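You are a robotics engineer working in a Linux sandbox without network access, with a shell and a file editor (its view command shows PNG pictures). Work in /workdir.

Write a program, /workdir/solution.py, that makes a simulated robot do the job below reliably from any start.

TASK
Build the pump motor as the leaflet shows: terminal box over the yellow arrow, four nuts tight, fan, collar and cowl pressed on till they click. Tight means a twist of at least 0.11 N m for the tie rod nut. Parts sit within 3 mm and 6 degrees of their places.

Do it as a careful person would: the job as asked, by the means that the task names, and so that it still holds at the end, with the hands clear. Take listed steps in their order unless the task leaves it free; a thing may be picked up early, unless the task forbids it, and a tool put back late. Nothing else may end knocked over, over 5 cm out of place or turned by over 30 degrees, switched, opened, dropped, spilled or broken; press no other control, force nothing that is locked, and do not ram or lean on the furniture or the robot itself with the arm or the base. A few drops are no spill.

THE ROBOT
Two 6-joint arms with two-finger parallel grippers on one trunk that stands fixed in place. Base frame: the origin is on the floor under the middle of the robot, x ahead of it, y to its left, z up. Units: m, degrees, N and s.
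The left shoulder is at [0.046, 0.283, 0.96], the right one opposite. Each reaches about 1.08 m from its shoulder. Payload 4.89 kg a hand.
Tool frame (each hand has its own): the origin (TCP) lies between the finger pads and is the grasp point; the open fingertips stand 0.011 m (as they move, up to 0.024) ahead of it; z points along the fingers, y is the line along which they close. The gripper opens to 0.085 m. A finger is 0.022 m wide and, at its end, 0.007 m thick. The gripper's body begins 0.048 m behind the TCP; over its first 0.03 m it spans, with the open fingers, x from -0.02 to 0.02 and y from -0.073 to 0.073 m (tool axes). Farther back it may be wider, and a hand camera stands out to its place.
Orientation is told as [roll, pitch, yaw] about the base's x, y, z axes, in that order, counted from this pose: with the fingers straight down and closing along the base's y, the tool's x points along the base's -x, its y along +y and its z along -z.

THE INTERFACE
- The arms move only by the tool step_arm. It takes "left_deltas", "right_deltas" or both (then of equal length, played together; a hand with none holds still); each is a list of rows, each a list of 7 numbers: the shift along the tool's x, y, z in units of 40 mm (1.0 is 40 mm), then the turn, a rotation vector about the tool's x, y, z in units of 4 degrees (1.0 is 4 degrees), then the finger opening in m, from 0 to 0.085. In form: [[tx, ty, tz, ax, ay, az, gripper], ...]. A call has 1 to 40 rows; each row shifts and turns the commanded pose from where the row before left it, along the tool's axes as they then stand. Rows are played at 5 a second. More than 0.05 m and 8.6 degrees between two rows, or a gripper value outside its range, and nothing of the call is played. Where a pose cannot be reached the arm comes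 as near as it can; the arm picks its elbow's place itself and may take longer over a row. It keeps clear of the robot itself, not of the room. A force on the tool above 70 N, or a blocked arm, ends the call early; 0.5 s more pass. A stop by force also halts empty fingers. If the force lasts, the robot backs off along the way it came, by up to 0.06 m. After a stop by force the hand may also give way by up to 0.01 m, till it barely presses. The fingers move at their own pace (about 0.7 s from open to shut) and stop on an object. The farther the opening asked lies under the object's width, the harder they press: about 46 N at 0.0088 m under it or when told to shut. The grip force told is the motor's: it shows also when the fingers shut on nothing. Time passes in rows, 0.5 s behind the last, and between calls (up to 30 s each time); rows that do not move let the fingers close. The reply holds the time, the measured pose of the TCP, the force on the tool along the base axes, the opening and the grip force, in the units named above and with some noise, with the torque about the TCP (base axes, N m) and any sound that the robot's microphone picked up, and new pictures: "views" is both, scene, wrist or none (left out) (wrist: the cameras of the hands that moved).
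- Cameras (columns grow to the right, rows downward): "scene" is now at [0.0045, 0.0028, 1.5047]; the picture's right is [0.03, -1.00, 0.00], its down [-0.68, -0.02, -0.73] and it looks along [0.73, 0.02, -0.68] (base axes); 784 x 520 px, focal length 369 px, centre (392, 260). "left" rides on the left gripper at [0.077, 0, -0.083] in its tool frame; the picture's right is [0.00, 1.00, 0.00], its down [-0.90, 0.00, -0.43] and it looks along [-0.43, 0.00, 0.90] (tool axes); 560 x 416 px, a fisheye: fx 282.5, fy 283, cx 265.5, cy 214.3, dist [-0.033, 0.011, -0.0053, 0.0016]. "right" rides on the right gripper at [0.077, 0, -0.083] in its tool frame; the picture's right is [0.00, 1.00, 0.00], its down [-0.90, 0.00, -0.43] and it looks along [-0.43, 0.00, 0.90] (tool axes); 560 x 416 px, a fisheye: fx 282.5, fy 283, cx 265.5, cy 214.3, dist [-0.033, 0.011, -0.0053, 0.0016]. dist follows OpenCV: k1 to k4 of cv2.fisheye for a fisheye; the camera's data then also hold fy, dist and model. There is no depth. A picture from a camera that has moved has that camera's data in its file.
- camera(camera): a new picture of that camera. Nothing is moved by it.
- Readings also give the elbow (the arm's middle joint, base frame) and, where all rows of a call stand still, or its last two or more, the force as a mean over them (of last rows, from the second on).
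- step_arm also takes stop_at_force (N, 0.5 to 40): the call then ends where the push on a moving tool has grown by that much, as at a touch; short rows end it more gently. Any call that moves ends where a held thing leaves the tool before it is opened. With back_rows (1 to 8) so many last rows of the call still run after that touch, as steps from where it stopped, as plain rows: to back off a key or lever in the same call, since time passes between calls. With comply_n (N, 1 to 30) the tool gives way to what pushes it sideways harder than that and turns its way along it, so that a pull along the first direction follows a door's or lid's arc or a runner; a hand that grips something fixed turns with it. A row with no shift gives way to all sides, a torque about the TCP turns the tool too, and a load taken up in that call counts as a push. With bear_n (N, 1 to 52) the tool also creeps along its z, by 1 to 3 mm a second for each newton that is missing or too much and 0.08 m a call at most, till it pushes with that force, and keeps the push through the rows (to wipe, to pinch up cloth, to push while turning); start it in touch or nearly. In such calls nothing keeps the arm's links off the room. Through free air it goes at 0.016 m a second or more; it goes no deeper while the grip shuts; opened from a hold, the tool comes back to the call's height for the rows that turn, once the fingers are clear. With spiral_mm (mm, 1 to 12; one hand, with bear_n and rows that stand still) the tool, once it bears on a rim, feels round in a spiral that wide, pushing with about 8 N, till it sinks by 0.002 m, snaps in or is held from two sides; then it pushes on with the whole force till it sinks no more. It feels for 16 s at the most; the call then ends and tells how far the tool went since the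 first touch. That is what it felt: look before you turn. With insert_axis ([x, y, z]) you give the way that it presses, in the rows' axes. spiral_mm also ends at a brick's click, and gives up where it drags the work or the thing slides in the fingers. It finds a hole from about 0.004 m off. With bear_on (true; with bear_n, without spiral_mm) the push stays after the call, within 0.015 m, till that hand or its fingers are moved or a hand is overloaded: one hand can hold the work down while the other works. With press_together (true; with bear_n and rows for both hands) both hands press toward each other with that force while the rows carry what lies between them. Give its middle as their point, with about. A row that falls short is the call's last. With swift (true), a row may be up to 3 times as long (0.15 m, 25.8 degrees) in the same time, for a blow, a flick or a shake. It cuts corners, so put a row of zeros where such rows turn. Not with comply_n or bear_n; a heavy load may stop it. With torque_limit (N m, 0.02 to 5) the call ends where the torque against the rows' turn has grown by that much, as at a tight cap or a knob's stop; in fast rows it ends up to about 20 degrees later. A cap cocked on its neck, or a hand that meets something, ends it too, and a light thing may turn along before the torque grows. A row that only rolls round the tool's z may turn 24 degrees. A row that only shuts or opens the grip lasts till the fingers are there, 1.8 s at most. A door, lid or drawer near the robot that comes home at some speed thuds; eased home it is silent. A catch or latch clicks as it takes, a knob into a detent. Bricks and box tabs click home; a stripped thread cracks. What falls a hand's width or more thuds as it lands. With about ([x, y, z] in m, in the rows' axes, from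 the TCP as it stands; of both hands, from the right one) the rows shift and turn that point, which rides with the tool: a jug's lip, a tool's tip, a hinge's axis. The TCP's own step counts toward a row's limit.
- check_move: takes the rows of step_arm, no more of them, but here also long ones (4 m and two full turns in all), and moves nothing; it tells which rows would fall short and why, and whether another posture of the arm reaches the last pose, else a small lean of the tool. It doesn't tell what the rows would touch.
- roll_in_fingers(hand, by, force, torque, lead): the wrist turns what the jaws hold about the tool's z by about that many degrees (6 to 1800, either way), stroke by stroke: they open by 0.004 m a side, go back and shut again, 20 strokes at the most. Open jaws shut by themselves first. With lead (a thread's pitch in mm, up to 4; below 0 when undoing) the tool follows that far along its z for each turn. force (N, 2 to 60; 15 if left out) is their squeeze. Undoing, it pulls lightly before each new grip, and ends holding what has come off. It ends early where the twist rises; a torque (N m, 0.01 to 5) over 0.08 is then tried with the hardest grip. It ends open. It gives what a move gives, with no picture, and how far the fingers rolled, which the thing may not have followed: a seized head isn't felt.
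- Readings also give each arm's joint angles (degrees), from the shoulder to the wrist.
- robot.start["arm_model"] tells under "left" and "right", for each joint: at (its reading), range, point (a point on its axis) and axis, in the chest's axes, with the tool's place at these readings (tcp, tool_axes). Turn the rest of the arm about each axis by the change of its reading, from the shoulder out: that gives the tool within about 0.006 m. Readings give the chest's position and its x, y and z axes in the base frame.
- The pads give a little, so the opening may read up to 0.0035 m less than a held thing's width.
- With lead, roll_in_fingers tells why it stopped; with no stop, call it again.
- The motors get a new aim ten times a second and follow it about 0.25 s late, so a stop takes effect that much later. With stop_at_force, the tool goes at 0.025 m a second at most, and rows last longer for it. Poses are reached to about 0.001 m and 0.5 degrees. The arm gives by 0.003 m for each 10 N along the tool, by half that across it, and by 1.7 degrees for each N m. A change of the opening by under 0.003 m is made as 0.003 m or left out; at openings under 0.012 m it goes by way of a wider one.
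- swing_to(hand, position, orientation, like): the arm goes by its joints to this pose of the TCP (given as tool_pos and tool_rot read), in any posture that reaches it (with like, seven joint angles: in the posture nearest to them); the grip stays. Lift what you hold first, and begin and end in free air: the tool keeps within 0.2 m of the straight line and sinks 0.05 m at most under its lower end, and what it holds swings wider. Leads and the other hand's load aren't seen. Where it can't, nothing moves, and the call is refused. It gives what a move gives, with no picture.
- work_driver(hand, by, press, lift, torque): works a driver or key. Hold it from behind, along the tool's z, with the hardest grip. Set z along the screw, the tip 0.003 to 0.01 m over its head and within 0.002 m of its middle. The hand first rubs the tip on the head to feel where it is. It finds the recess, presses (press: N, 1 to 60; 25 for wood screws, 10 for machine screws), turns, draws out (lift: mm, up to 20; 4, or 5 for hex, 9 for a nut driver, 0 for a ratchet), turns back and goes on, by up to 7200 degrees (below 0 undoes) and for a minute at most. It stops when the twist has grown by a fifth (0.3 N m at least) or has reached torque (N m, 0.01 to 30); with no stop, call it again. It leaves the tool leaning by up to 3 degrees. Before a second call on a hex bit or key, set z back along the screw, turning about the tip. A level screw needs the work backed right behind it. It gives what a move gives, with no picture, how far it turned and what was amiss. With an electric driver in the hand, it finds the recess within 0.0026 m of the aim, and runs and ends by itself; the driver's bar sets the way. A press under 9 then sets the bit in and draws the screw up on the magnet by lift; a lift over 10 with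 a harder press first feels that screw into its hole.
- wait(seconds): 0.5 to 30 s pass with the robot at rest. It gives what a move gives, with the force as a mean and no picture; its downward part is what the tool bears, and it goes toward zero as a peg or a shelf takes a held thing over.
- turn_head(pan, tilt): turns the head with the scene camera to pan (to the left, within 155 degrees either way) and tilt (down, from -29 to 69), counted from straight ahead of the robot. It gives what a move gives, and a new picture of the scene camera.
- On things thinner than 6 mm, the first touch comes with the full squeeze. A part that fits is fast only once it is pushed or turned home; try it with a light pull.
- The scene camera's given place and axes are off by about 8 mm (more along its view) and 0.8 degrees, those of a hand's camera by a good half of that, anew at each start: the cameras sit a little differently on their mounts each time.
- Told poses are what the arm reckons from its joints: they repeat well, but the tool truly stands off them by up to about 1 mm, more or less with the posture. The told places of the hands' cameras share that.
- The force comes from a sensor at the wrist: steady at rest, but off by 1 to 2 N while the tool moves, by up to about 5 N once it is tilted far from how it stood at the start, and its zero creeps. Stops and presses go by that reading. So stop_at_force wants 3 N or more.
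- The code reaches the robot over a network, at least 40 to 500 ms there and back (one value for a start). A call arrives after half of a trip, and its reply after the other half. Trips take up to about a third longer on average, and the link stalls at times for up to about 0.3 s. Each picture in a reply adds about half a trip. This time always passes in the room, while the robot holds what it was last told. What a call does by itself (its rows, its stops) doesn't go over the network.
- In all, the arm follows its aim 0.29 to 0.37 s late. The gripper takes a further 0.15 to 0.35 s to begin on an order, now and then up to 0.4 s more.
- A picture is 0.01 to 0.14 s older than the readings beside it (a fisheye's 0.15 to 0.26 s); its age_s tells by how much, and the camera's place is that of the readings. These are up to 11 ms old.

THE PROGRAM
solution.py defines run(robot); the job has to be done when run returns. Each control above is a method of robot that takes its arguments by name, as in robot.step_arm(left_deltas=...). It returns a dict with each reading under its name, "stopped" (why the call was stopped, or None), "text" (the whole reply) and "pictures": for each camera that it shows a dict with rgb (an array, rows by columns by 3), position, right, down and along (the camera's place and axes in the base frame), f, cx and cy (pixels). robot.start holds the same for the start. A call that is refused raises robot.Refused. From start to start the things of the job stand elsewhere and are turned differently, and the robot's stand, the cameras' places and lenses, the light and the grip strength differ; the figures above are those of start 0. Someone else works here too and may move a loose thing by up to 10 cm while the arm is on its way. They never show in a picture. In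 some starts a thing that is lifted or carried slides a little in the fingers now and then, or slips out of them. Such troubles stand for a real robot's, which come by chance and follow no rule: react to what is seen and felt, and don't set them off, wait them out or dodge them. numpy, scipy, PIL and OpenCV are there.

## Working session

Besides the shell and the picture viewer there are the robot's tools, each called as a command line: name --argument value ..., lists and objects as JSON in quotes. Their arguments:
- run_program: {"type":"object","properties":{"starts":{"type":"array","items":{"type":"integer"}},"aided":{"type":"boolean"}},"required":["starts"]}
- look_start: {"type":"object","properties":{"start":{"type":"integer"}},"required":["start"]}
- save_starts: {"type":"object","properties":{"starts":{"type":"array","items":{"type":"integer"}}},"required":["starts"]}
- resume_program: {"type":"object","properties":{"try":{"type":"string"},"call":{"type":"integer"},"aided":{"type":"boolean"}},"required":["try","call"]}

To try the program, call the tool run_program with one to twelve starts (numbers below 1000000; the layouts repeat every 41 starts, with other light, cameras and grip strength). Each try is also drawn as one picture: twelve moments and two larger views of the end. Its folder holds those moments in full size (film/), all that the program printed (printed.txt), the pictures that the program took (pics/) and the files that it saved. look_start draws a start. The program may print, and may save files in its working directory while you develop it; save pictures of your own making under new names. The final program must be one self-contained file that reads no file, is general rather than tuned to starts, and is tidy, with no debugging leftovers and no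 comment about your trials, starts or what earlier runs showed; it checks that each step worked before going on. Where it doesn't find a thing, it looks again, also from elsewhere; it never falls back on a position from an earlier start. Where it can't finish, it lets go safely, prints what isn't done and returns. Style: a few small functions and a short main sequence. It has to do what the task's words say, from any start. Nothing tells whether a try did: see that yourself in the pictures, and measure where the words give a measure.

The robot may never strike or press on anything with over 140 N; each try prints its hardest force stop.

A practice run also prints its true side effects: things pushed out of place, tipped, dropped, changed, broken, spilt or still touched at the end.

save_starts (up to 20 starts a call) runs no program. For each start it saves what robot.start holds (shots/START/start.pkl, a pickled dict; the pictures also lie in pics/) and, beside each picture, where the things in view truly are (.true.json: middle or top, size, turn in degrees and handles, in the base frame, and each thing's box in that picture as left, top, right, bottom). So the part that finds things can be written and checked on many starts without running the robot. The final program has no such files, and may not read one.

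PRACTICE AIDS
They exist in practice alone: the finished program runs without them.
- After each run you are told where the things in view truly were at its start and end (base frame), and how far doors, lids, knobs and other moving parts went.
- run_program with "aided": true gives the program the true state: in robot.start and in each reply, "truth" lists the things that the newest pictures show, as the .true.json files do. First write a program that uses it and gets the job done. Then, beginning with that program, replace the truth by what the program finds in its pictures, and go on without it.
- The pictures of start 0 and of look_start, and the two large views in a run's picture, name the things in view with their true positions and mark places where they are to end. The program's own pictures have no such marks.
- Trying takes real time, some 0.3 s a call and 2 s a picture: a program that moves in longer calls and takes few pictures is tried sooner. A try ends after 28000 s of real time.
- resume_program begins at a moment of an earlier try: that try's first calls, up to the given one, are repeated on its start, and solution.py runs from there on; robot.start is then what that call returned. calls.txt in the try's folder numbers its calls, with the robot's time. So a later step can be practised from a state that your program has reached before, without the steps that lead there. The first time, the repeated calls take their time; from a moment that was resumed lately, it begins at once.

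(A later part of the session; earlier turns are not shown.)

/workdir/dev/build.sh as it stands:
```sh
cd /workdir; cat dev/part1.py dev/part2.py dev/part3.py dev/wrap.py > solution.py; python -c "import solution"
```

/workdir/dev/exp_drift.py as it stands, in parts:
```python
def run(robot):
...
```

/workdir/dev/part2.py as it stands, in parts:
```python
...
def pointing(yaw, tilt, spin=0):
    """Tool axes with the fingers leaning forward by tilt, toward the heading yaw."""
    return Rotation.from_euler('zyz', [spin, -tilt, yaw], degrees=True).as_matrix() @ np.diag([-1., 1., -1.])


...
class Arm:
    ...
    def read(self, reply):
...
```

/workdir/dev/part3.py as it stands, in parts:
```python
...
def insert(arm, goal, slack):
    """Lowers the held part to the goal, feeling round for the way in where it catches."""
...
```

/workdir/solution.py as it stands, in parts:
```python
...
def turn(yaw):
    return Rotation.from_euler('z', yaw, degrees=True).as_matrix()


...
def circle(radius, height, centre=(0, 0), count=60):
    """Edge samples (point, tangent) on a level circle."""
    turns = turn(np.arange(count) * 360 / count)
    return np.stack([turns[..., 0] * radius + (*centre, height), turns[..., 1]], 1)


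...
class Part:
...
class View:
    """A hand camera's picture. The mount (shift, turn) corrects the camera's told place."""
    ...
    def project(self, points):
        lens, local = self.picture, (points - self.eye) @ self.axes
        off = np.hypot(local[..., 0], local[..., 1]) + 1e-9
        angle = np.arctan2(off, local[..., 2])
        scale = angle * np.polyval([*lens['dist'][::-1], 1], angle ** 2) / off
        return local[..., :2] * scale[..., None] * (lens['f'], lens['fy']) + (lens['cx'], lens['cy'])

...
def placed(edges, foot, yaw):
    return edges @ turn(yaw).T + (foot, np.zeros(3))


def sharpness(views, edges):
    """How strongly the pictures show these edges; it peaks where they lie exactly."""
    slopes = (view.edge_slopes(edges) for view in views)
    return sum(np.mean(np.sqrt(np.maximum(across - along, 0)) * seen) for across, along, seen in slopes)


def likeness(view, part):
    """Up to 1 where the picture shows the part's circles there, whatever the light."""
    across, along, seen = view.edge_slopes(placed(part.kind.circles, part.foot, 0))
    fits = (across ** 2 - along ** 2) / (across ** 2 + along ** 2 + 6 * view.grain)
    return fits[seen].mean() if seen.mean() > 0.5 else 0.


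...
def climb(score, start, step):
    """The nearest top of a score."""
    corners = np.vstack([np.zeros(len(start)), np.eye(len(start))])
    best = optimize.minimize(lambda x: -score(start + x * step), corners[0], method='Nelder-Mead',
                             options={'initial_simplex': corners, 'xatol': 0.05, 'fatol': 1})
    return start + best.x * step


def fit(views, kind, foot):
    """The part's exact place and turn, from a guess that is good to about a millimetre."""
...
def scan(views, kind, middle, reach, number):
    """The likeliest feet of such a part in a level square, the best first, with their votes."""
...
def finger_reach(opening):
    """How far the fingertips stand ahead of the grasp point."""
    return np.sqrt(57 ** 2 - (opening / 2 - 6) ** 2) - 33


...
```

run_program --starts '[4]' --aided true

```text
start 4: the program ran to its end; ended at 176 s after 57 calls; force stops 0; side effects: none; picture: runs/031_start4/film.png
truly, at the start (base frame, m): wave washer middle [0.73, 0.37, 0.755], turned -90.0 degrees; orange-sealed bearing middle [0.774, 0.199, 0.745], turned -105.0 degrees; orange-sealed bearing middle [0.707, 0.281, 0.745], turned -126.0 degrees; motor rotor middle [0.87, 0.24, 0.825], turned -90.0 degrees; upright stator housing middle [0.985, -0.134, 0.778], turned -114.0 degrees; rear end shield middle [0.954, 0.351, 0.749], turned -52.0 degrees; cooling fan middle [0.859, -0.358, 0.751], turned -84.0 degrees; fan collar middle [0.782, -0.313, 0.744], turned -85.0 degrees; fan cowl middle [1.005, -0.335, 0.765], turned -111.0 degrees; nut driver middle [0.669, 0.072, 0.755], turned -95.0 degrees
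truly, at the end (base frame, m): wave washer middle [0.73, 0.37, 0.755], turned -90.0 degrees; orange-sealed bearing middle [0.774, 0.199, 0.745], turned -105.0 degrees; orange-sealed bearing middle [0.707, 0.281, 0.745], turned -126.0 degrees; motor rotor middle [0.87, 0.24, 0.825], turned -90.0 degrees; upright stator housing middle [0.985, -0.134, 0.778], turned -114.0 degrees; rear end shield middle [0.954, 0.351, 0.749], turned -52.0 degrees; tie rod nut middle [0.785, -0.079, 0.745], turned -53.0 degrees; tie rod nut middle [0.77, -0.046, 0.745], turned -51.0 degrees; tie rod nut middle [0.742, -0.108, 0.745], turned -63.0 degrees; tie rod nut middle [0.815, -0.268, 0.745], turned -74.0 degrees; cooling fan middle [0.859, -0.358, 0.751], turned -84.0 degrees; fan collar middle [0.782, -0.313, 0.744], turned -85.0 degrees; fan cowl middle [1.005, -0.335, 0.765], turned -111.0 degrees; nut driver middle [0.669, 0.072, 0.755], turned -95.0 degrees
2.79, -2.51] [0.17, 0.1, -0.04]
back [0.13, 2.99, -2.71] [0.17, 0.1, -0.04]
tiny 0.27 [-1.3, 2.19, -1.31] [0.17, 0.1, -0.04]
back [-0.77, 1.89, -1.21] [0.17, 0.1, -0.04]
swift [-0.47, 1.99, -1.41] [0.07, 0.1, -0.04]
swift [-0.07, 1.89, -1.41] [0.13, -0.2, 0.04]
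swift [0.53, 2.29, -1.11] [-0.03, 0.2, -0.04]
swift [1.03, 2.19, -1.31] [0.27, -0.1, -0.04]
swift [1.13, 2.69, -1.71] [-0.07, -0.1, 0.04]
swift [1.93, 2.39, -1.81] [0.17, -0.1, -0.04]
plain [0.53, 1.49, -1.31] [0.33, -0.2, 0.05]
plain [-0.37, 0.59, -1.81] [0.44, -0.1, 0.21]
plain [-0.77, -0.51, -1.41] [0.47, 0.2, -0.04]
plain [-2.17, -0.91, -1.51] [0.57, -0.2, -0.04]
plain [-2.77, -1.51, -1.31] [0.43, -0.1, 0.05]
plain [-3.67, -3.11, -1.51] [0.72, -0.0, -0.12]
half+ [-4.62, -3.41, -1.31] [0.49, 0.2, 0.3]
half- [-4.87, -3.21, -1.21] [0.64, 0.0, 0.21]
half+ [-5.22, -3.51, -1.71] [0.29, 0.5, 0.3]
half- [-5.47, -3.71, -0.91] [0.68, 0.1, 0.13]
half+ [-5.32, -4.31, -1.21] [0.49, 0.3, 0.3]
half- [-5.67, -3.91, -1.11] [0.53, 0.0, 0.04]
half+ [-5.82, -4.51, -1.31] [0.59, 0.5, 0.3]
half- [-6.17, -4.41, -1.21] [0.67, 0.1, -0.04]
half+ [-6.52, -4.81, -1.41] [0.65, 0.2, 0.38]
half- [-6.47, -4.91, -1.31] [0.69, -0.3, 0.3]
half+ [-6.72, -5.41, -1.21] [0.79, 0.3, 0.3]
half- [-7.47, -5.51, -1.21] [0.63, -0.1, 0.05]
still [-7.37, -5.61, -1.31] [0.57, -0.0, -0.04]
still [-7.37, -5.61, -1.31] [0.57, -0.1, -0.04]
still [-7.37, -5.61, -1.31] [0.57, -0.1, -0.04]
still [-7.37, -5.61, -1.31] [0.57, -0.1, -0.04]
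still [-7.37, -5.61, -1.31] [0.57, -0.1, -0.04]
still [-7.37, -5.61, -1.31] [0.57, -0.1, -0.04]
still [-7.37, -5.61, -1.31] [0.57, -0.1, -0.04]
still [-7.37, -5.61, -1.31] [0.57, -0.1, -0.04]
down [-7.27, -5.71, -1.51] [0.57, -0.0, -0.04]
down [-7.17, -5.51, -1.81] [0.57, -0.1, -0.04]
down [-6.57, -5.51, -1.91] [0.57, -0.1, -0.04]
down [-6.57, -5.51, -1.61] [0.57, -0.0, -0.04]
down [-6.57, -5.61, -2.01] [0.57, -0.0, -0.04]
down [-6.67, -5.31, -2.01] [0.57, -0.0, -0.04]
feel [-5.77, -6.01, -2.11] [0.57, -0.1, -0.04]
feel [-5.87, -6.11, -2.51] [0.57, -0.0, -0.04]
feel [-6.17, -5.81, -2.41] [0.57, -0.0, -0.04]
feel [-5.57, -5.81, -2.61] [0.57, -0.1, -0.04]
feel [-5.57, -6.21, -2.71] [0.57, -0.0, -0.04]
feel [-5.67, -5.91, -3.01] [0.57, -0.1, -0.04]
up [-5.77, -5.81, -2.61] [0.57, -0.1, -0.04]
feel [-4.97, -5.91, -3.11] [0.57, -0.1, -0.04]
up [-4.77, -5.81, -3.31] [0.57, -0.1, -0.04]
feel [-4.87, -5.71, -3.71] [0.57, -0.1, -0.04]
up [-5.07, -5.61, -3.31] [0.57, -0.1, -0.04]
feel [-4.87, -5.71, -3.71] [0.57, -0.1, -0.04]
```

```bash
cd /workdir; head -8 runs/031_start4/printed.txt; cat > dev/drift_model.py <<'EOF'
import sys, re, numpy as np
sys.path.insert(0, '/workdir')
import pickle, solution as S
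from scipy.spatial.transform import Rotation
obs = [eval(re.search(r'(\[.*?\]) (\[.*\])', l).group(1)) for l in open('runs/031_start4/printed.txt') if '[' in l]
class Fake:
    def __init__(s, start, mode):
        s.start, s.mode = start, mode
        s.at = 1000*np.array(start['right_tool_pos']); s.ax = Rotation.from_euler('xyz', start['right_tool_rot'], degrees=True).as_matrix() @ S.pointing(0,0)
    def step_arm(s, right_deltas, **kw):
        for r in right_deltas:
            r = np.array(r)
            if s.mode[0]: r = np.round(r / s.mode[0]) * s.mode[0]
            s.at = s.at + s.ax @ r[:3]*40; s.ax = s.ax @ Rotation.from_rotvec(r[3:6]*4, degrees=True).as_matrix()
        d = dict(s.start); d['right_tool_pos'] = s.at/1000; d['right_tool_rot'] = Rotation.from_matrix(s.ax @ S.pointing(0,0).T).as_euler('xyz', degrees=True); d['stopped']=None
        return d
start = pickle.load(open('shots/4/start.pkl','rb'))
import io, contextlib
for q in (0, 0.001, 0.002, 0.005, 0.01, 0.02):
    b = io.StringIO()
    with contextlib.redirect_stdout(b): S.run(Fake(start, (q,)))
    sim = [eval(re.search(r'(\[.*?\]) (\[.*\])', l).group(1)) for l in b.getvalue().splitlines()]
    d = np.diff(np.array(obs),axis=0) - np.diff(np.array(sim),axis=0)
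    print(q, np.sqrt((d**2).mean(0)).round(2), np.array(sim)[[0,1,3,5,12,18,30,-1]].round(1).tolist())
print(np.array(obs)[[0,1,3,5,12,18,30,-1]].round(1).tolist())
EOF
ls shots | head -50 | tr '\n' ' '; python dev/drift_model.py
```

```text
start [-0.57, -0.11, -0.21] [0.07, 0.1, -0.04]
tiny 0.1 [0.93, 1.79, -0.61] [0.17, 0.1, -0.04]
back [1.53, 2.09, -1.01] [0.17, 0.1, -0.04]
tiny 0.15 [0.48, 2.79, -2.51] [0.17, 0.1, -0.04]
back [0.13, 2.99, -2.71] [0.17, 0.1, -0.04]
tiny 0.27 [-1.3, 2.19, -1.31] [0.17, 0.1, -0.04]
back [-0.77, 1.89, -1.21] [0.17, 0.1, -0.04]
swift [-0.47, 1.99, -1.41] [0.07, 0.1, -0.04]
0 1 10 11 12 13 14 15 16 17 18 19 2 20 21 22 23 24 25 26 27 28 29 3 30 31 32 33 34 35 36 37 38 39 4 5 6 7 8 9 0 [0.57 0.5  0.39] [[0.0, 0.0, 0.0], [0.0, 0.0, 0.0], [0.0, 0.0, 0.0], [0.0, 0.0, 0.0], [0.0, 0.0, 0.0], [0.0, 0.0, 0.0], [0.0, 0.0, 0.0], [0.0, 0.0, -0.0]]
0.001 [0.59 0.64 0.52] [[0.0, -0.0, 0.0], [-0.1, -0.5, 0.4], [-0.1, -0.5, 0.4], [-0.3, -0.7, -0.6], [-0.4, -0.8, 0.7], [-0.2, 2.0, -1.5], [0.5, 2.7, -2.6], [0.8, 2.6, -1.1]]
0.002 [0.7  0.39 0.5 ] [[-0.0, -0.2, 0.0], [0.2, 1.0, -0.9], [1.9, 0.0, -0.1], [3.0, 0.1, -0.2], [1.0, -0.4, -0.4], [-0.6, -4.2, 3.5], [-3.6, -7.3, 3.5], [-2.2, -6.6, 2.6]]
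0.005 [0.94 1.1  1.  ] [[0.2, 0.3, 0.0], [-3.7, 0.3, 0.0], [-3.3, 2.0, 4.2], [-3.5, 5.0, 1.8], [-5.8, 4.4, -2.3], [-16.2, 13.6, -2.4], [-18.6, 11.0, -2.4], [-19.6, 9.0, 1.4]]
0.01 [1.15 0.72 1.36] [[-0.4, -0.5, -0.2], [-4.3, -0.5, -0.2], [-10.2, -0.4, -0.2], [-8.3, 3.2, 8.4], [-9.2, 2.7, 24.2], [-16.2, -3.2, 24.1], [-19.6, -6.6, 24.1], [-20.6, -6.2, 26.9]]
0.02 [1.94 0.52 0.61] [[-0.0, 1.2, 0.7], [-3.9, 1.2, 0.7], [-9.9, 0.9, 1.0], [-20.6, 0.8, 1.0], [-37.0, -3.6, 0.8], [-43.7, -10.0, 0.7], [-46.8, -13.6, 0.6], [-35.4, -8.1, -16.7]]
[[-0.6, -0.1, -0.2], [0.9, 1.8, -0.6], [0.5, 2.8, -2.5], [-1.3, 2.2, -1.3], [1.9, 2.4, -1.8], [-3.7, -3.1, -1.5], [-7.5, -5.5, -1.2], [-4.9, -5.7, -3.7]]
```

```bash
cd /workdir; python - <<'EOF'
import re
s = open('dev/drift_model.py').read()
s = s.replace("if s.mode[0]: r = np.round(r / s.mode[0]) * s.mode[0]", "r[:3] = np.round(r[:3] / s.mode[0]) * s.mode[0]; r[3:6] = np.round(r[3:6] / s.mode[1]) * s.mode[1]")
s = s.replace("for q in (0, 0.001, 0.002, 0.005, 0.01, 0.02):", "for q in [(0.0025, a) for a in (1e-9, 0.0025, 0.025, 1e-4*57.2958/4, 1e-3*57.2958/4, 0.01, 0.001)]:").replace("(q,)", "q")
open('dev/drift_model.py','w').write(s)
EOF
python dev/drift_model.py
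```

```text
(0.0025, 1e-09) [0.31 0.3  0.29] [[0.0, -0.0, 0.1], [1.3, 1.5, -1.0], [0.7, 3.0, -2.2], [-0.4, 1.7, -1.2], [2.0, 2.3, -1.5], [-4.0, -3.0, -1.5], [-6.9, -6.0, -1.5], [-4.9, -5.5, -3.3]]
(0.0025, 0.0025) [0.31 0.29 0.29] [[0.0, -0.1, 0.1], [1.3, 1.4, -1.1], [0.7, 3.0, -2.2], [-0.4, 1.6, -1.2], [2.0, 2.3, -1.6], [-4.0, -3.1, -1.5], [-7.0, -6.1, -1.5], [-4.8, -6.1, -3.3]]
(0.0025, 0.025) [0.31 0.31 0.32] [[0.2, -0.3, 0.4], [1.5, 1.2, -0.7], [0.9, 2.7, -1.9], [-0.2, 1.3, -0.8], [2.2, 2.0, -1.2], [-3.9, -3.3, -1.1], [-6.8, -6.4, -1.1], [-3.8, -8.4, -2.8]]
(0.0025, 0.0014323950000000002) [0.31 0.3  0.28] [[0.0, 0.0, 0.1], [1.3, 1.5, -1.1], [0.7, 3.1, -2.2], [-0.4, 1.7, -1.2], [2.0, 2.4, -1.5], [-4.0, -3.0, -1.5], [-6.9, -6.0, -1.5], [-4.9, -5.3, -3.3]]
(0.0025, 0.01432395) [0.31 0.31 0.31] [[0.1, 0.0, 0.4], [1.4, 1.5, -0.8], [0.8, 3.1, -1.9], [-0.4, 1.7, -0.9], [2.1, 2.4, -1.2], [-3.9, -3.0, -1.2], [-6.8, -6.1, -1.2], [-4.0, -7.4, -2.9]]
(0.0025, 0.01) [0.31 0.28 0.28] [[0.0, 0.0, 0.1], [1.3, 1.6, -1.0], [0.7, 3.1, -2.2], [-0.4, 1.7, -1.2], [2.0, 2.4, -1.5], [-4.1, -2.8, -1.5], [-7.1, -5.7, -1.5], [-5.2, -4.6, -3.3]]
(0.0025, 0.001) [0.31 0.3  0.29] [[0.0, 0.0, 0.1], [1.3, 1.5, -1.0], [0.7, 3.0, -2.2], [-0.4, 1.7, -1.2], [2.0, 2.4, -1.5], [-4.0, -3.0, -1.5], [-6.9, -6.1, -1.5], [-4.8, -5.6, -3.2]]
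[[-0.6, -0.1, -0.2], [0.9, 1.8, -0.6], [0.5, 2.8, -2.5], [-1.3, 2.2, -1.3], [1.9, 2.4, -1.8], [-3.7, -3.1, -1.5], [-7.5, -5.5, -1.2], [-4.9, -5.7, -3.7]]
```

```bash
cd /workdir; sed -i 's/\.group(1))/.group(2))/g' dev/drift_model.py; sed -i 's/\.round(1)\.tolist()/.round(2).tolist()/g' dev/drift_model.py; python dev/drift_model.py
```

```text
(0.0025, 1e-09) [0.13 0.21 0.13] [[-0.0, -0.0, 0.0], [-0.0, -0.0, 0.0], [-0.0, -0.0, 0.0], [-0.0, -0.0, 0.0], [-0.0, -0.0, 0.0], [-0.0, -0.0, -0.0], [-0.0, -0.0, -0.0], [-0.0, -0.0, -0.0]]
(0.0025, 0.0025) [0.12 0.14 0.09] [[0.03, 0.02, 0.01], [0.03, 0.02, 0.01], [0.03, 0.02, 0.01], [0.03, 0.02, 0.01], [0.03, 0.02, 0.01], [0.67, 0.02, 0.13], [0.67, 0.02, 0.13], [0.67, 0.02, 0.13]]
(0.0025, 0.025) [0.41 0.74 0.15] [[-0.13, -0.16, 0.35], [-0.13, -0.16, 0.35], [-0.13, -0.16, 0.35], [-0.13, -0.16, 0.35], [-0.13, -0.16, 0.35], [1.84, -0.15, -1.16], [1.84, -0.15, -1.16], [1.84, -0.15, -1.16]]
(0.0025, 0.0014323950000000002) [0.14 0.26 0.14] [[-0.01, 0.01, -0.02], [-0.01, 0.01, -0.02], [-0.01, 0.01, -0.02], [-0.01, 0.01, -0.02], [-0.01, 0.01, -0.02], [-0.26, 0.01, -0.14], [-0.26, 0.01, -0.14], [-0.26, 0.01, -0.14]]
(0.0025, 0.01432395) [0.2  0.55 0.12] [[-0.12, -0.13, 0.09], [-0.12, -0.13, 0.09], [-0.12, -0.13, 0.09], [-0.12, -0.13, 0.09], [-0.12, -0.13, 0.09], [0.95, -0.13, -1.43], [0.95, -0.13, -1.43], [0.95, -0.13, -1.43]]
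(0.0025, 0.01) [0.19 0.38 0.18] [[-0.1, 0.0, 0.05], [-0.1, 0.0, 0.05], [-0.1, 0.0, 0.05], [-0.1, 0.0, 0.05], [-0.1, 0.0, 0.05], [0.69, 0.0, 1.93], [0.69, 0.0, 1.93], [0.69, 0.0, 1.93]]
(0.0025, 0.001) [0.12 0.17 0.12] [[0.0, -0.01, -0.01], [0.0, -0.01, -0.01], [0.0, -0.01, -0.01], [0.0, -0.01, -0.01], [0.0, -0.01, -0.01], [-0.04, -0.01, -0.3], [-0.04, -0.01, -0.3], [-0.04, -0.01, -0.3]]
[[0.07, 0.1, -0.04], [0.17, 0.1, -0.04], [0.17, 0.1, -0.04], [0.17, 0.1, -0.04], [0.17, -0.1, -0.04], [0.72, -0.0, -0.12], [0.63, -0.1, 0.05], [0.57, -0.1, -0.04]]
```

```bash
cd /workdir; sh dev/build.sh; cat > dev/inhand.py <<'EOF'
import sys, pickle, numpy as np, cv2
sys.path.insert(0, '/workdir')
import solution as S
K = {k.name: k for k in (S.WASHER,S.BEARING,S.ROTOR,S.STATOR,S.SHIELD,S.NUT,S.FAN,S.COLLAR,S.COWL)}
tiles = []
for d in sys.argv[1:]:
    for e in pickle.load(open(d + '/log.pkl','rb')):
        st = e['state']
        if not st or not st['hold']: continue
        name, foot, yaw, at, axes = st['hold']; k = K[name]
        R = st['axes'] @ axes.T
        f = st['at'] + R @ (foot - at)
        v = S.View(e['pic'], st['mount'], st['w'])
        v.shows = lambda p: (np.hypot(p[...,0]-265, p[...,1]-214) < 260) & (p[...,1] < 410)
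        ray = f + k.top - v.eye; ray /= np.linalg.norm(ray)
        ways = np.array([*v.axes.T[:2], 3*ray])
        g = f + S.climb(lambda x: S.sharpness([v], S.placed(k.circles, f + x @ ways, 0)), np.zeros(3), 0.5) @ ways
        print(d[-6:], e['n'], name[:7], 'like %.2f -> %.2f' % (S.likeness(v, S.Part(k, f)), S.likeness(v, S.Part(k, g))), 'tool', (st['axes'].T @ (g - f)).round(1))
        im = e['pic']['rgb'].copy()
        for p in v.project(k.circles[:,0] + f): cv2.circle(im, tuple(int(round(c)) for c in p), 0, (255,0,0), -1)
        tiles.append(im[120:416, 100:430])
tiles = tiles[1::2][:8]
while len(tiles) < 8: tiles.append(tiles[0]*0)
cv2.imwrite('pics/inhand.png', np.vstack([np.hstack(tiles[:4]), np.hstack(tiles[4:])])[..., ::-1])
EOF
python dev/inhand.py runs/030_start4 runs/030_start1
```

```text
start4 79 wave wa like 0.77 -> 0.91 tool [-0.8 -0.9  0.9]
start4 82 wave wa like 0.81 -> 0.96 tool [-0.6 -1.   0.6]
start4 109 bearing like 0.81 -> 0.88 tool [-0.6 -0.7  0.6]
start4 112 bearing like 0.77 -> 0.85 tool [-0.8 -0.6  1.3]
start4 166 rotor like 0.46 -> 0.46 tool [-0.5  0.2 -0.5]
start4 198 stator  like 0.57 -> 0.63 tool [-0.4  0.6 -0.3]
start4 201 stator  like 0.59 -> 0.60 tool [-0.1 -0.4  0.4]
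start4 233 bearing like 0.81 -> 0.87 tool [-1.3 -0.6  1.1]
start4 236 bearing like 0.78 -> 0.84 tool [-0.9 -0.5  0.5]
start4 267 rear en like 0.49 -> 0.68 tool [-1.7 -1.2  0.7]
start4 270 rear en like 0.47 -> 0.65 tool [-1.8 -1.5  0.5]
start4 318 nut like 0.25 -> 0.69 tool [ 1.1  0.9 -3. ]
start4 321 nut like 0.19 -> 0.70 tool [-5.8  1.2  6.6]
start4 368 nut like 0.30 -> 0.63 tool [-1.5  1.3  1.2]
start4 371 nut like 0.41 -> 0.64 tool [-2.3  0.8  2.4]
start4 415 nut like 0.53 -> 0.75 tool [-7.6  0.8  9.8]
start4 418 nut like 0.30 -> 0.90 tool [-57.4   2.8  77.2]
start4 471 nut like 0.13 -> 0.70 tool [-0.   0.2 -1.4]
start4 474 nut like 0.05 -> 0.82 tool [-12.    0.5  14.7]
start1 79 wave wa like 0.77 -> 0.93 tool [-1.1 -0.9  1.2]
start1 82 wave wa like 0.72 -> 0.95 tool [-0.7 -1.1  0.5]
start1 109 bearing like 0.76 -> 0.86 tool [-0.2 -1.1 -0.3]
start1 112 bearing like 0.74 -> 0.80 tool [-0.3 -0.6  0.4]
start1 161 rotor like 0.48 -> 0.47 tool [-0.  -0.2 -0.4]
start1 193 stator  like 0.56 -> 0.60 tool [ 1.2  1.8 -2.5]
start1 196 stator  like 0.58 -> 0.65 tool [ 1.   1.6 -2.3]
start1 228 bearing like 0.83 -> 0.87 tool [-0.1 -0.4 -0.3]
start1 231 bearing like 0.80 -> 0.84 tool [-0.4 -0.4 -0. ]
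start1 262 rear en like 0.69 -> 0.71 tool [ 0.5  0.  -0.9]
start1 265 rear en like 0.60 -> 0.61 tool [-1.2 -0.2  0.9]
start1 310 nut like 0.31 -> 0.89 tool [-41.9   2.   60.1]
start1 313 nut like 0.39 -> 0.87 tool [-56.2   1.9  81.4]
start1 357 nut like 0.48 -> 0.78 tool [-12.8   0.8  17.7]
start1 360 nut like 0.55 -> 0.74 tool [-11.1   0.8  15.6]
start1 404 nut like 0.31 -> 0.73 tool [-8.4  0.7 11.5]
start1 407 nut like 0.62 -> 0.67 tool [-2.3  0.3  3. ]
```

View /workdir/pics/inhand.png

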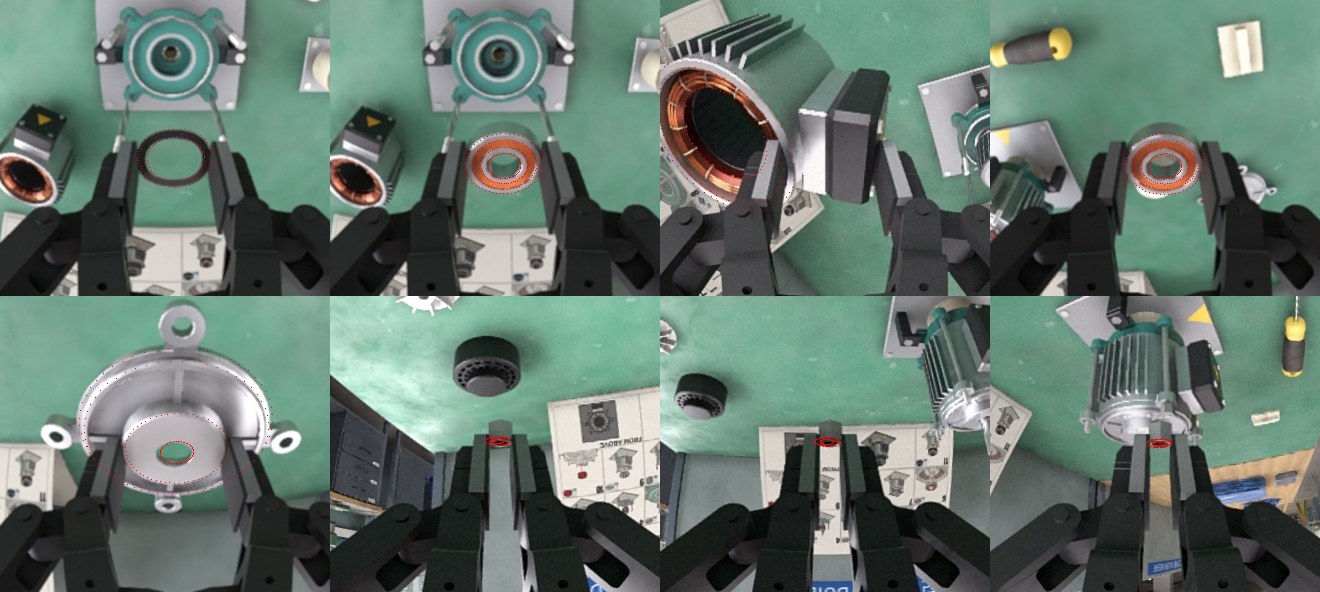

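```bash
cd /workdir; cat dev/data.py; cat > dev/zfix.py <<'EOF'
import sys, pickle, numpy as np
sys.path.insert(0, '/workdir')
import solution as S
from dataclasses import replace
KN = {v: k for k, v in S._NAMES.items()}
for d in sys.argv[1:]:
    log = pickle.load(open(d + '/log.pkl','rb'))
    ins = [e for e in log if 'inspect' in e['where']]
    for a, b in zip(ins, ins[1:]):
        if not (b['n'] - a['n'] <= 4 and b['state']['at'][2] < a['state']['at'][2] - 20): continue
        st = b['state']; tip = st['at'] + st['axes'][:, 2] * 60
        c = [o for o in b['truth'] if o['name'] in KN]
        o = min(c, key=lambda o: np.linalg.norm(np.array(o['centre'][:2]) * 1000 - tip[:2])); k = KN[o['name']]
        t = np.r_[np.array(o['centre'][:2]), o['foot_top_z'][0]] * 1000
        if k is S.STATOR: t = t + S.turn(o['yaw'] + 90)[:, 0] * 11.5
        views = [S.View(e['pic'], st['mount'], e['state']['w']) for e in (a, b)]
        z0 = st['jig'][0][2] + k.stand
        f0 = S.scan(views[-1:], k, np.r_[t[:2], z0], 8, 1)[0][0]
        free = S.fit(views, k, f0).foot
        def level(vs, z): return np.r_[S.climb(lambda xy: S.sharpness(vs, S.placed(k.circles, np.r_[xy, z], 0)), free[:2], 0.5), z]
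        print(d[-6:], b['side'][0], '%-8s' % k.name[:8], 'free', (free - t).round(1), 'near', (level(views[1:], z0) - t).round(1), 'far', (level(views[:1], z0) - t).round(1)[:2])
EOF
python dev/zfix.py runs/030_start[1-4]
```

```text
import pickle, glob, sys, numpy as np
sys.path.insert(0,'/workdir/dev')
def logs(run='029'):
    return {int(d.split('start')[-1]): pickle.load(open(d+'/log.pkl','rb')) for d in sorted(glob.glob('/workdir/runs/%s_*'%run))}
start1 l wave was free [-0.1 -0.4  0.2] near [ 0.3 -0.4 -0.4] far [-0.3 -0.1]
start1 l bearing  free [-0.2 -0.7 -0.2] near [ 0.1 -0.9 -0.4] far [-0.3 -0.6]
start1 r stator h free [ 0.3  0.7 -0.2] near [-1.3  0.4  2. ] far [-1.1  0.2]
start1 l bearing  free [ 0.  -0.2 -0.9] near [-0.2 -0.3 -0.4] far [-0.1  0.2]
start1 l rear end free [-0.1 -1.  -0.4] near [-0.1 -1.1 -0.4] far [-0.1 -1.1]
start1 r nut      free [0.2 0.1 1.5] near [-0.6 -0.1  2. ] far [ 0.  -0.2]
start1 r nut      free [ 0.3 -0.5  1.4] near [-0.6 -0.7  2. ] far [-0.  -0.6]
start1 r nut      free [-0.2  0.   1.2] near [-1.5 -0.   2. ] far [-0.6 -0.1]
start2 l wave was free [-1.6 -1.  -2.6] near [-2.7 -0.8 -1. ] far [-1.9 -1.3]
start3 l wave was free [-1.  -0.5 -1.6] near [-1.4 -0.3 -0.8] far [-1.3 -0.6]
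start3 l bearing  free [-0.6 -0.9 -2.8] near [-1.6 -0.5 -0.8] far [-1.1 -0.9]
start3 r stator h free [-1.   0.3 -0.2] near [-2.3 -0.8  1.3] far [-1.3 -0. ]
start3 l bearing  free [-0.9 -0.3 -2. ] near [-1.   0.3 -0.8] far [-1.2 -0.2]
start4 l wave was free [-0.8 -0.8 -0.4] near [-0.8 -0.9 -0.4] far [-1.  -0.7]
start4 l bearing  free [-1.4 -1.1  0.3] near [-0.9 -1.3 -0.4] far [-1.3 -0.8]
start4 r stator h free [ 0.  -0.5 -0.3] near [-1.1 -0.4  1. ] far [-0.5 -0.9]
start4 l bearing  free [-0.4 -0.9 -0.2] near [-0.2 -0.9 -0.4] far [-0.4 -0.9]
start4 l rear end free [-0.4 -1.3 -0.6] near [-0.6 -1.6 -0.4] far [-0.4 -1.3]
start4 r nut      free [ 0.6 -0.6  0.3] near [-0.6 -0.2  1. ] far [ 0.2 -0.6]
start4 r nut      free [-0.1 -0.7  0.5] near [-0.9 -0.4  1. ] far [-0.4 -0.8]
start4 r nut      free [-0.1 -0.6  0.4] near [-0.8 -1.2  1. ] far [ 0.  -0.9]
start4 r nut      free [ 0.2 -1.3  0.4] near [-0.1 -2.2  1. ] far [ 0.3 -1.7]
```

```bash
cd /workdir; cat > dev/fing.py <<'EOF'
import sys, pickle, numpy as np, cv2
sys.path.insert(0, '/workdir')
import solution as S
tiles = []
for d, idx in (('runs/030_start4', 0), ('runs/030_start2', 11)):
    log = pickle.load(open(d + '/log.pkl','rb'))
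    e = log[idx]; st = e['state']
    mount = [x['state']['mount'] for x in log if x['side'] == e['side']][-1] if any(x['side']==e['side'] and x['state']['mount'].any() for x in log) else np.zeros(6)
    v = S.View(e['pic'], mount, st['w'])
    im = cv2.resize(e['pic']['rgb'], None, fx=3, fy=3, interpolation=cv2.INTER_CUBIC)
    h, t = 42.5, S.finger_reach(85)
    for s in (1, -1):
        for p in [(11, h, t), (11, h+7, t), (-11, h, t), (11, h, t-37), (11, h+7, t-37), (-11, h, t-37)]:
            q = v.project(st['at'] + st['axes'] @ (np.array(p) * (1, s, 1)))
            cv2.circle(im, tuple(int(round(c*3+1)) for c in q), 2, (255,0,0), -1)
    tiles.append(im[650:1248, 200:1400]); print(e['side'], mount.round(2), st['w'], t)
cv2.imwrite('pics/fing.png', np.vstack(tiles)[..., ::-1])
EOF
python dev/fing.py
```

```text
right [-1.95 -3.09  3.69  0.01  0.23 -0.03] 85.3 10.780703511935485
left [ 0.18 -2.62 -7.72 -0.35  0.02 -0.51] 85.1 10.780703511935485
```

View /workdir/pics/fing.png

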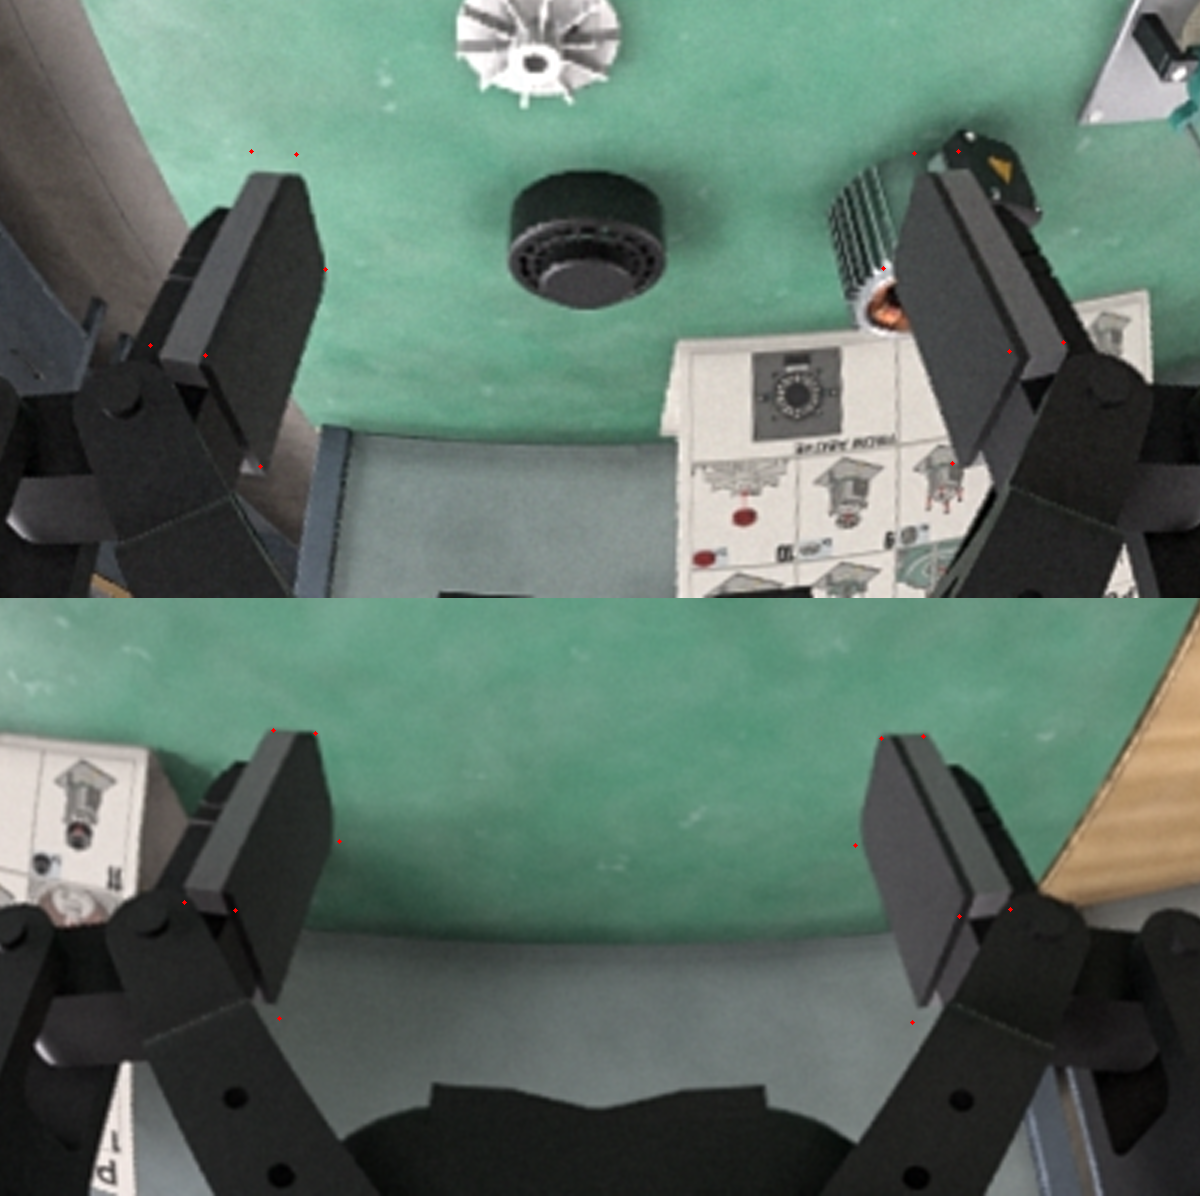

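```bash
cd /workdir; cat > dev/fing2.py <<'EOF'
import sys, pickle, numpy as np, cv2
sys.path.insert(0, '/workdir')
import solution as S
for d in ('runs/030_start4', 'runs/030_start2'):
    log = pickle.load(open(d + '/log.pkl','rb'))
    for e in log[:24:2]:
        st = e['state']; p = e['pic']
        print(d[-6:], e['n'], e['side'], (st['axes'].T @ (1000*np.array(p['position']) - st['at'])).round(1), (st['axes'].T @ p['along']).round(4), p['f'], p['fy'], p['cx'], p['cy'], st['mount'].round(1), st['w'])
EOF
python dev/fing2.py
```

```text
start4 4 right [ 76.7   0.3 -83.1] [-4.307e-01 -3.000e-04  9.024e-01] 282.5 283.0 265.5 214.3 [0. 0. 0. 0. 0. 0.] 85.3
start4 10 right [ 76.7   0.2 -82.8] [-4.310e-01 -3.000e-04  9.024e-01] 282.5 283.0 265.5 214.3 [0. 0. 0. 0. 0. 0.] 85.3
start4 16 right [ 76.7  -0.  -83.5] [-4.297e-01 -5.000e-04  9.029e-01] 282.5 283.0 265.5 214.3 [0. 0. 0. 0. 0. 0.] 85.3
start4 22 right [ 76.6  -0.1 -82.8] [-4.305e-01  2.000e-04  9.026e-01] 282.5 283.0 265.5 214.3 [0. 0. 0. 0. 0. 0.] 85.3
start4 28 right [ 76.6  -0.1 -82.9] [-4.311e-01  5.000e-04  9.023e-01] 282.5 283.0 265.5 214.3 [0. 0. 0. 0. 0. 0.] 85.3
start4 36 left [ 77.5  -0.5 -82.8] [-0.4308 -0.0012  0.9025] 282.5 283.0 265.5 214.3 [0. 0. 0. 0. 0. 0.] 85.3
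start4 42 left [ 77.5  -0.2 -82.9] [-4.307e-01 -1.000e-04  9.025e-01] 282.5 283.0 265.5 214.3 [0. 0. 0. 0. 0. 0.] 85.3
start4 48 left [ 76.9  -0.5 -82.6] [-4.309e-01  5.000e-04  9.024e-01] 282.5 283.0 265.5 214.3 [0. 0. 0. 0. 0. 0.] 85.3
start4 54 left [ 77.2  -0.6 -82.8] [-4.305e-01  1.000e-04  9.025e-01] 282.5 283.0 265.5 214.3 [0. 0. 0. 0. 0. 0.] 85.3
start4 60 left [ 77.5  -0.4 -83. ] [-4.305e-01 -1.000e-04  9.026e-01] 282.5 283.0 265.5 214.3 [0. 0. 0. 0. 0. 0.] 85.3
start4 69 left [ 77.4  -0.3 -82.7] [-4.302e-01 -3.000e-04  9.028e-01] 282.5 283.0 265.5 214.3 [-3.9 -4.1  1.   0.2 -0.  -0.2] 46.4
start4 79 left [ 77.   -0.6 -82.6] [-4.303e-01 -3.000e-04  9.027e-01] 282.5 283.0 265.5 214.3 [-3.9 -4.1  1.   0.2 -0.  -0.2] 34.0
start2 4 right [ 76.4   0.2 -83.6] [-4.296e-01 -5.000e-04  9.031e-01] 282.5 283.0 265.5 214.3 [0. 0. 0. 0. 0. 0.] 85.1
start2 10 right [ 76.3  -0.1 -83.1] [-0.43    0.001   0.9028] 282.5 283.0 265.5 214.3 [0. 0. 0. 0. 0. 0.] 85.1
start2 16 right [ 76.5  -0.3 -83.5] [-4.296e-01  8.000e-04  9.031e-01] 282.5 283.0 265.5 214.3 [0. 0. 0. 0. 0. 0.] 85.1
start2 22 right [ 76.3  -0.  -83. ] [-4.298e-01  7.000e-04  9.029e-01] 282.5 283.0 265.5 214.3 [0. 0. 0. 0. 0. 0.] 85.1
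start2 28 right [ 76.5   0.  -83. ] [-4.294e-01  5.000e-04  9.031e-01] 282.5 283.0 265.5 214.3 [0. 0. 0. 0. 0. 0.] 85.1
start2 36 left [ 77.3  -0.4 -82.8] [-4.292e-01  3.000e-04  9.031e-01] 282.5 283.0 265.5 214.3 [0. 0. 0. 0. 0. 0.] 85.1
start2 42 left [ 77.6  -0.7 -82.8] [-4.294e-01  5.000e-04  9.032e-01] 282.5 283.0 265.5 214.3 [0. 0. 0. 0. 0. 0.] 85.1
start2 48 left [ 76.4  -0.8 -82.7] [-4.304e-01  1.000e-04  9.026e-01] 282.5 283.0 265.5 214.3 [0. 0. 0. 0. 0. 0.] 85.1
start2 54 left [ 76.9  -0.4 -82.9] [-4.297e-01  6.000e-04  9.030e-01] 282.5 283.0 265.5 214.3 [0. 0. 0. 0. 0. 0.] 85.1
start2 60 left [ 77.6  -0.4 -83.1] [-4.304e-01 -2.000e-04  9.026e-01] 282.5 283.0 265.5 214.3 [0. 0. 0. 0. 0. 0.] 85.1
start2 69 left [ 77.2  -0.6 -82.9] [-4.300e-01 -2.000e-04  9.028e-01] 282.5 283.0 265.5 214.3 [ 0.2 -2.6 -7.7 -0.3  0.  -0.5] 46.199999999999996
start2 79 left [ 77.2  -0.6 -82.6] [-4.296e-01 -5.000e-04  9.030e-01] 282.5 283.0 265.5 214.3 [ 0.2 -2.6 -7.7 -0.3  0.  -0.5] 34.0
```

```bash
cd /workdir; python - <<'EOF'
import pickle, numpy as np, cv2
log = pickle.load(open('runs/029_start8/log.pkl','rb'))
print(type(log), len(log)); e = log[0]; print(e.keys() if isinstance(e, dict) else [type(x) for x in e])
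print([(e.get('tag'), e.get('side')) for e in log][:40])
log = pickle.load(open('runs/030_start2/log.pkl','rb'))
m = np.median([e['pic']['rgb'] for e in log[10:20]], 0).astype(np.uint8)
m = (255*(m/255.)**0.6).astype(np.uint8)
cv2.imwrite('pics/fing.png', cv2.resize(np.hstack([m[245:365, 115:195], m[245:365, 340:420]]), None, fx=8, fy=8, interpolation=cv2.INTER_CUBIC)[..., ::-1])
EOF
```

```text
<class 'list'> 40
dict_keys(['tag', 'side', 'p', 'R', 'pic', 'truth', 'w'])
[('survey', 'left'), ('survey', 'left'), ('survey', 'left'), ('survey', 'left'), ('cal', 'left'), ('cal', 'left'), ('cal', 'left'), ('cal', 'left'), ('cal', 'left'), ('cal', 'left'), ('far motor rotor', 'left'), ('near motor rotor', 'left'), ('far rear end shield', 'left'), ('near rear end shield', 'left'), ('far wave washer', 'left'), ('near wave washer', 'left'), ('far orange-sealed bearing', 'left'), ('near orange-sealed bearing', 'left'), ('survey', 'right'), ('survey', 'right'), ('survey', 'right'), ('survey', 'right'), ('cal', 'right'), ('cal', 'right'), ('cal', 'right'), ('cal', 'right'), ('cal', 'right'), ('cal', 'right'), ('far upright stator housing', 'right'), ('near upright stator housing', 'right'), ('far fan cowl', 'right'), ('near fan cowl', 'right'), ('far cooling fan', 'right'), ('near cooling fan', 'right'), ('far fan collar', 'right'), ('near fan collar', 'right'), ('far tie rod nut', 'right'), ('near tie rod nut', 'right'), ('far tie rod nut', 'right'), ('near tie rod nut', 'right')]
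```

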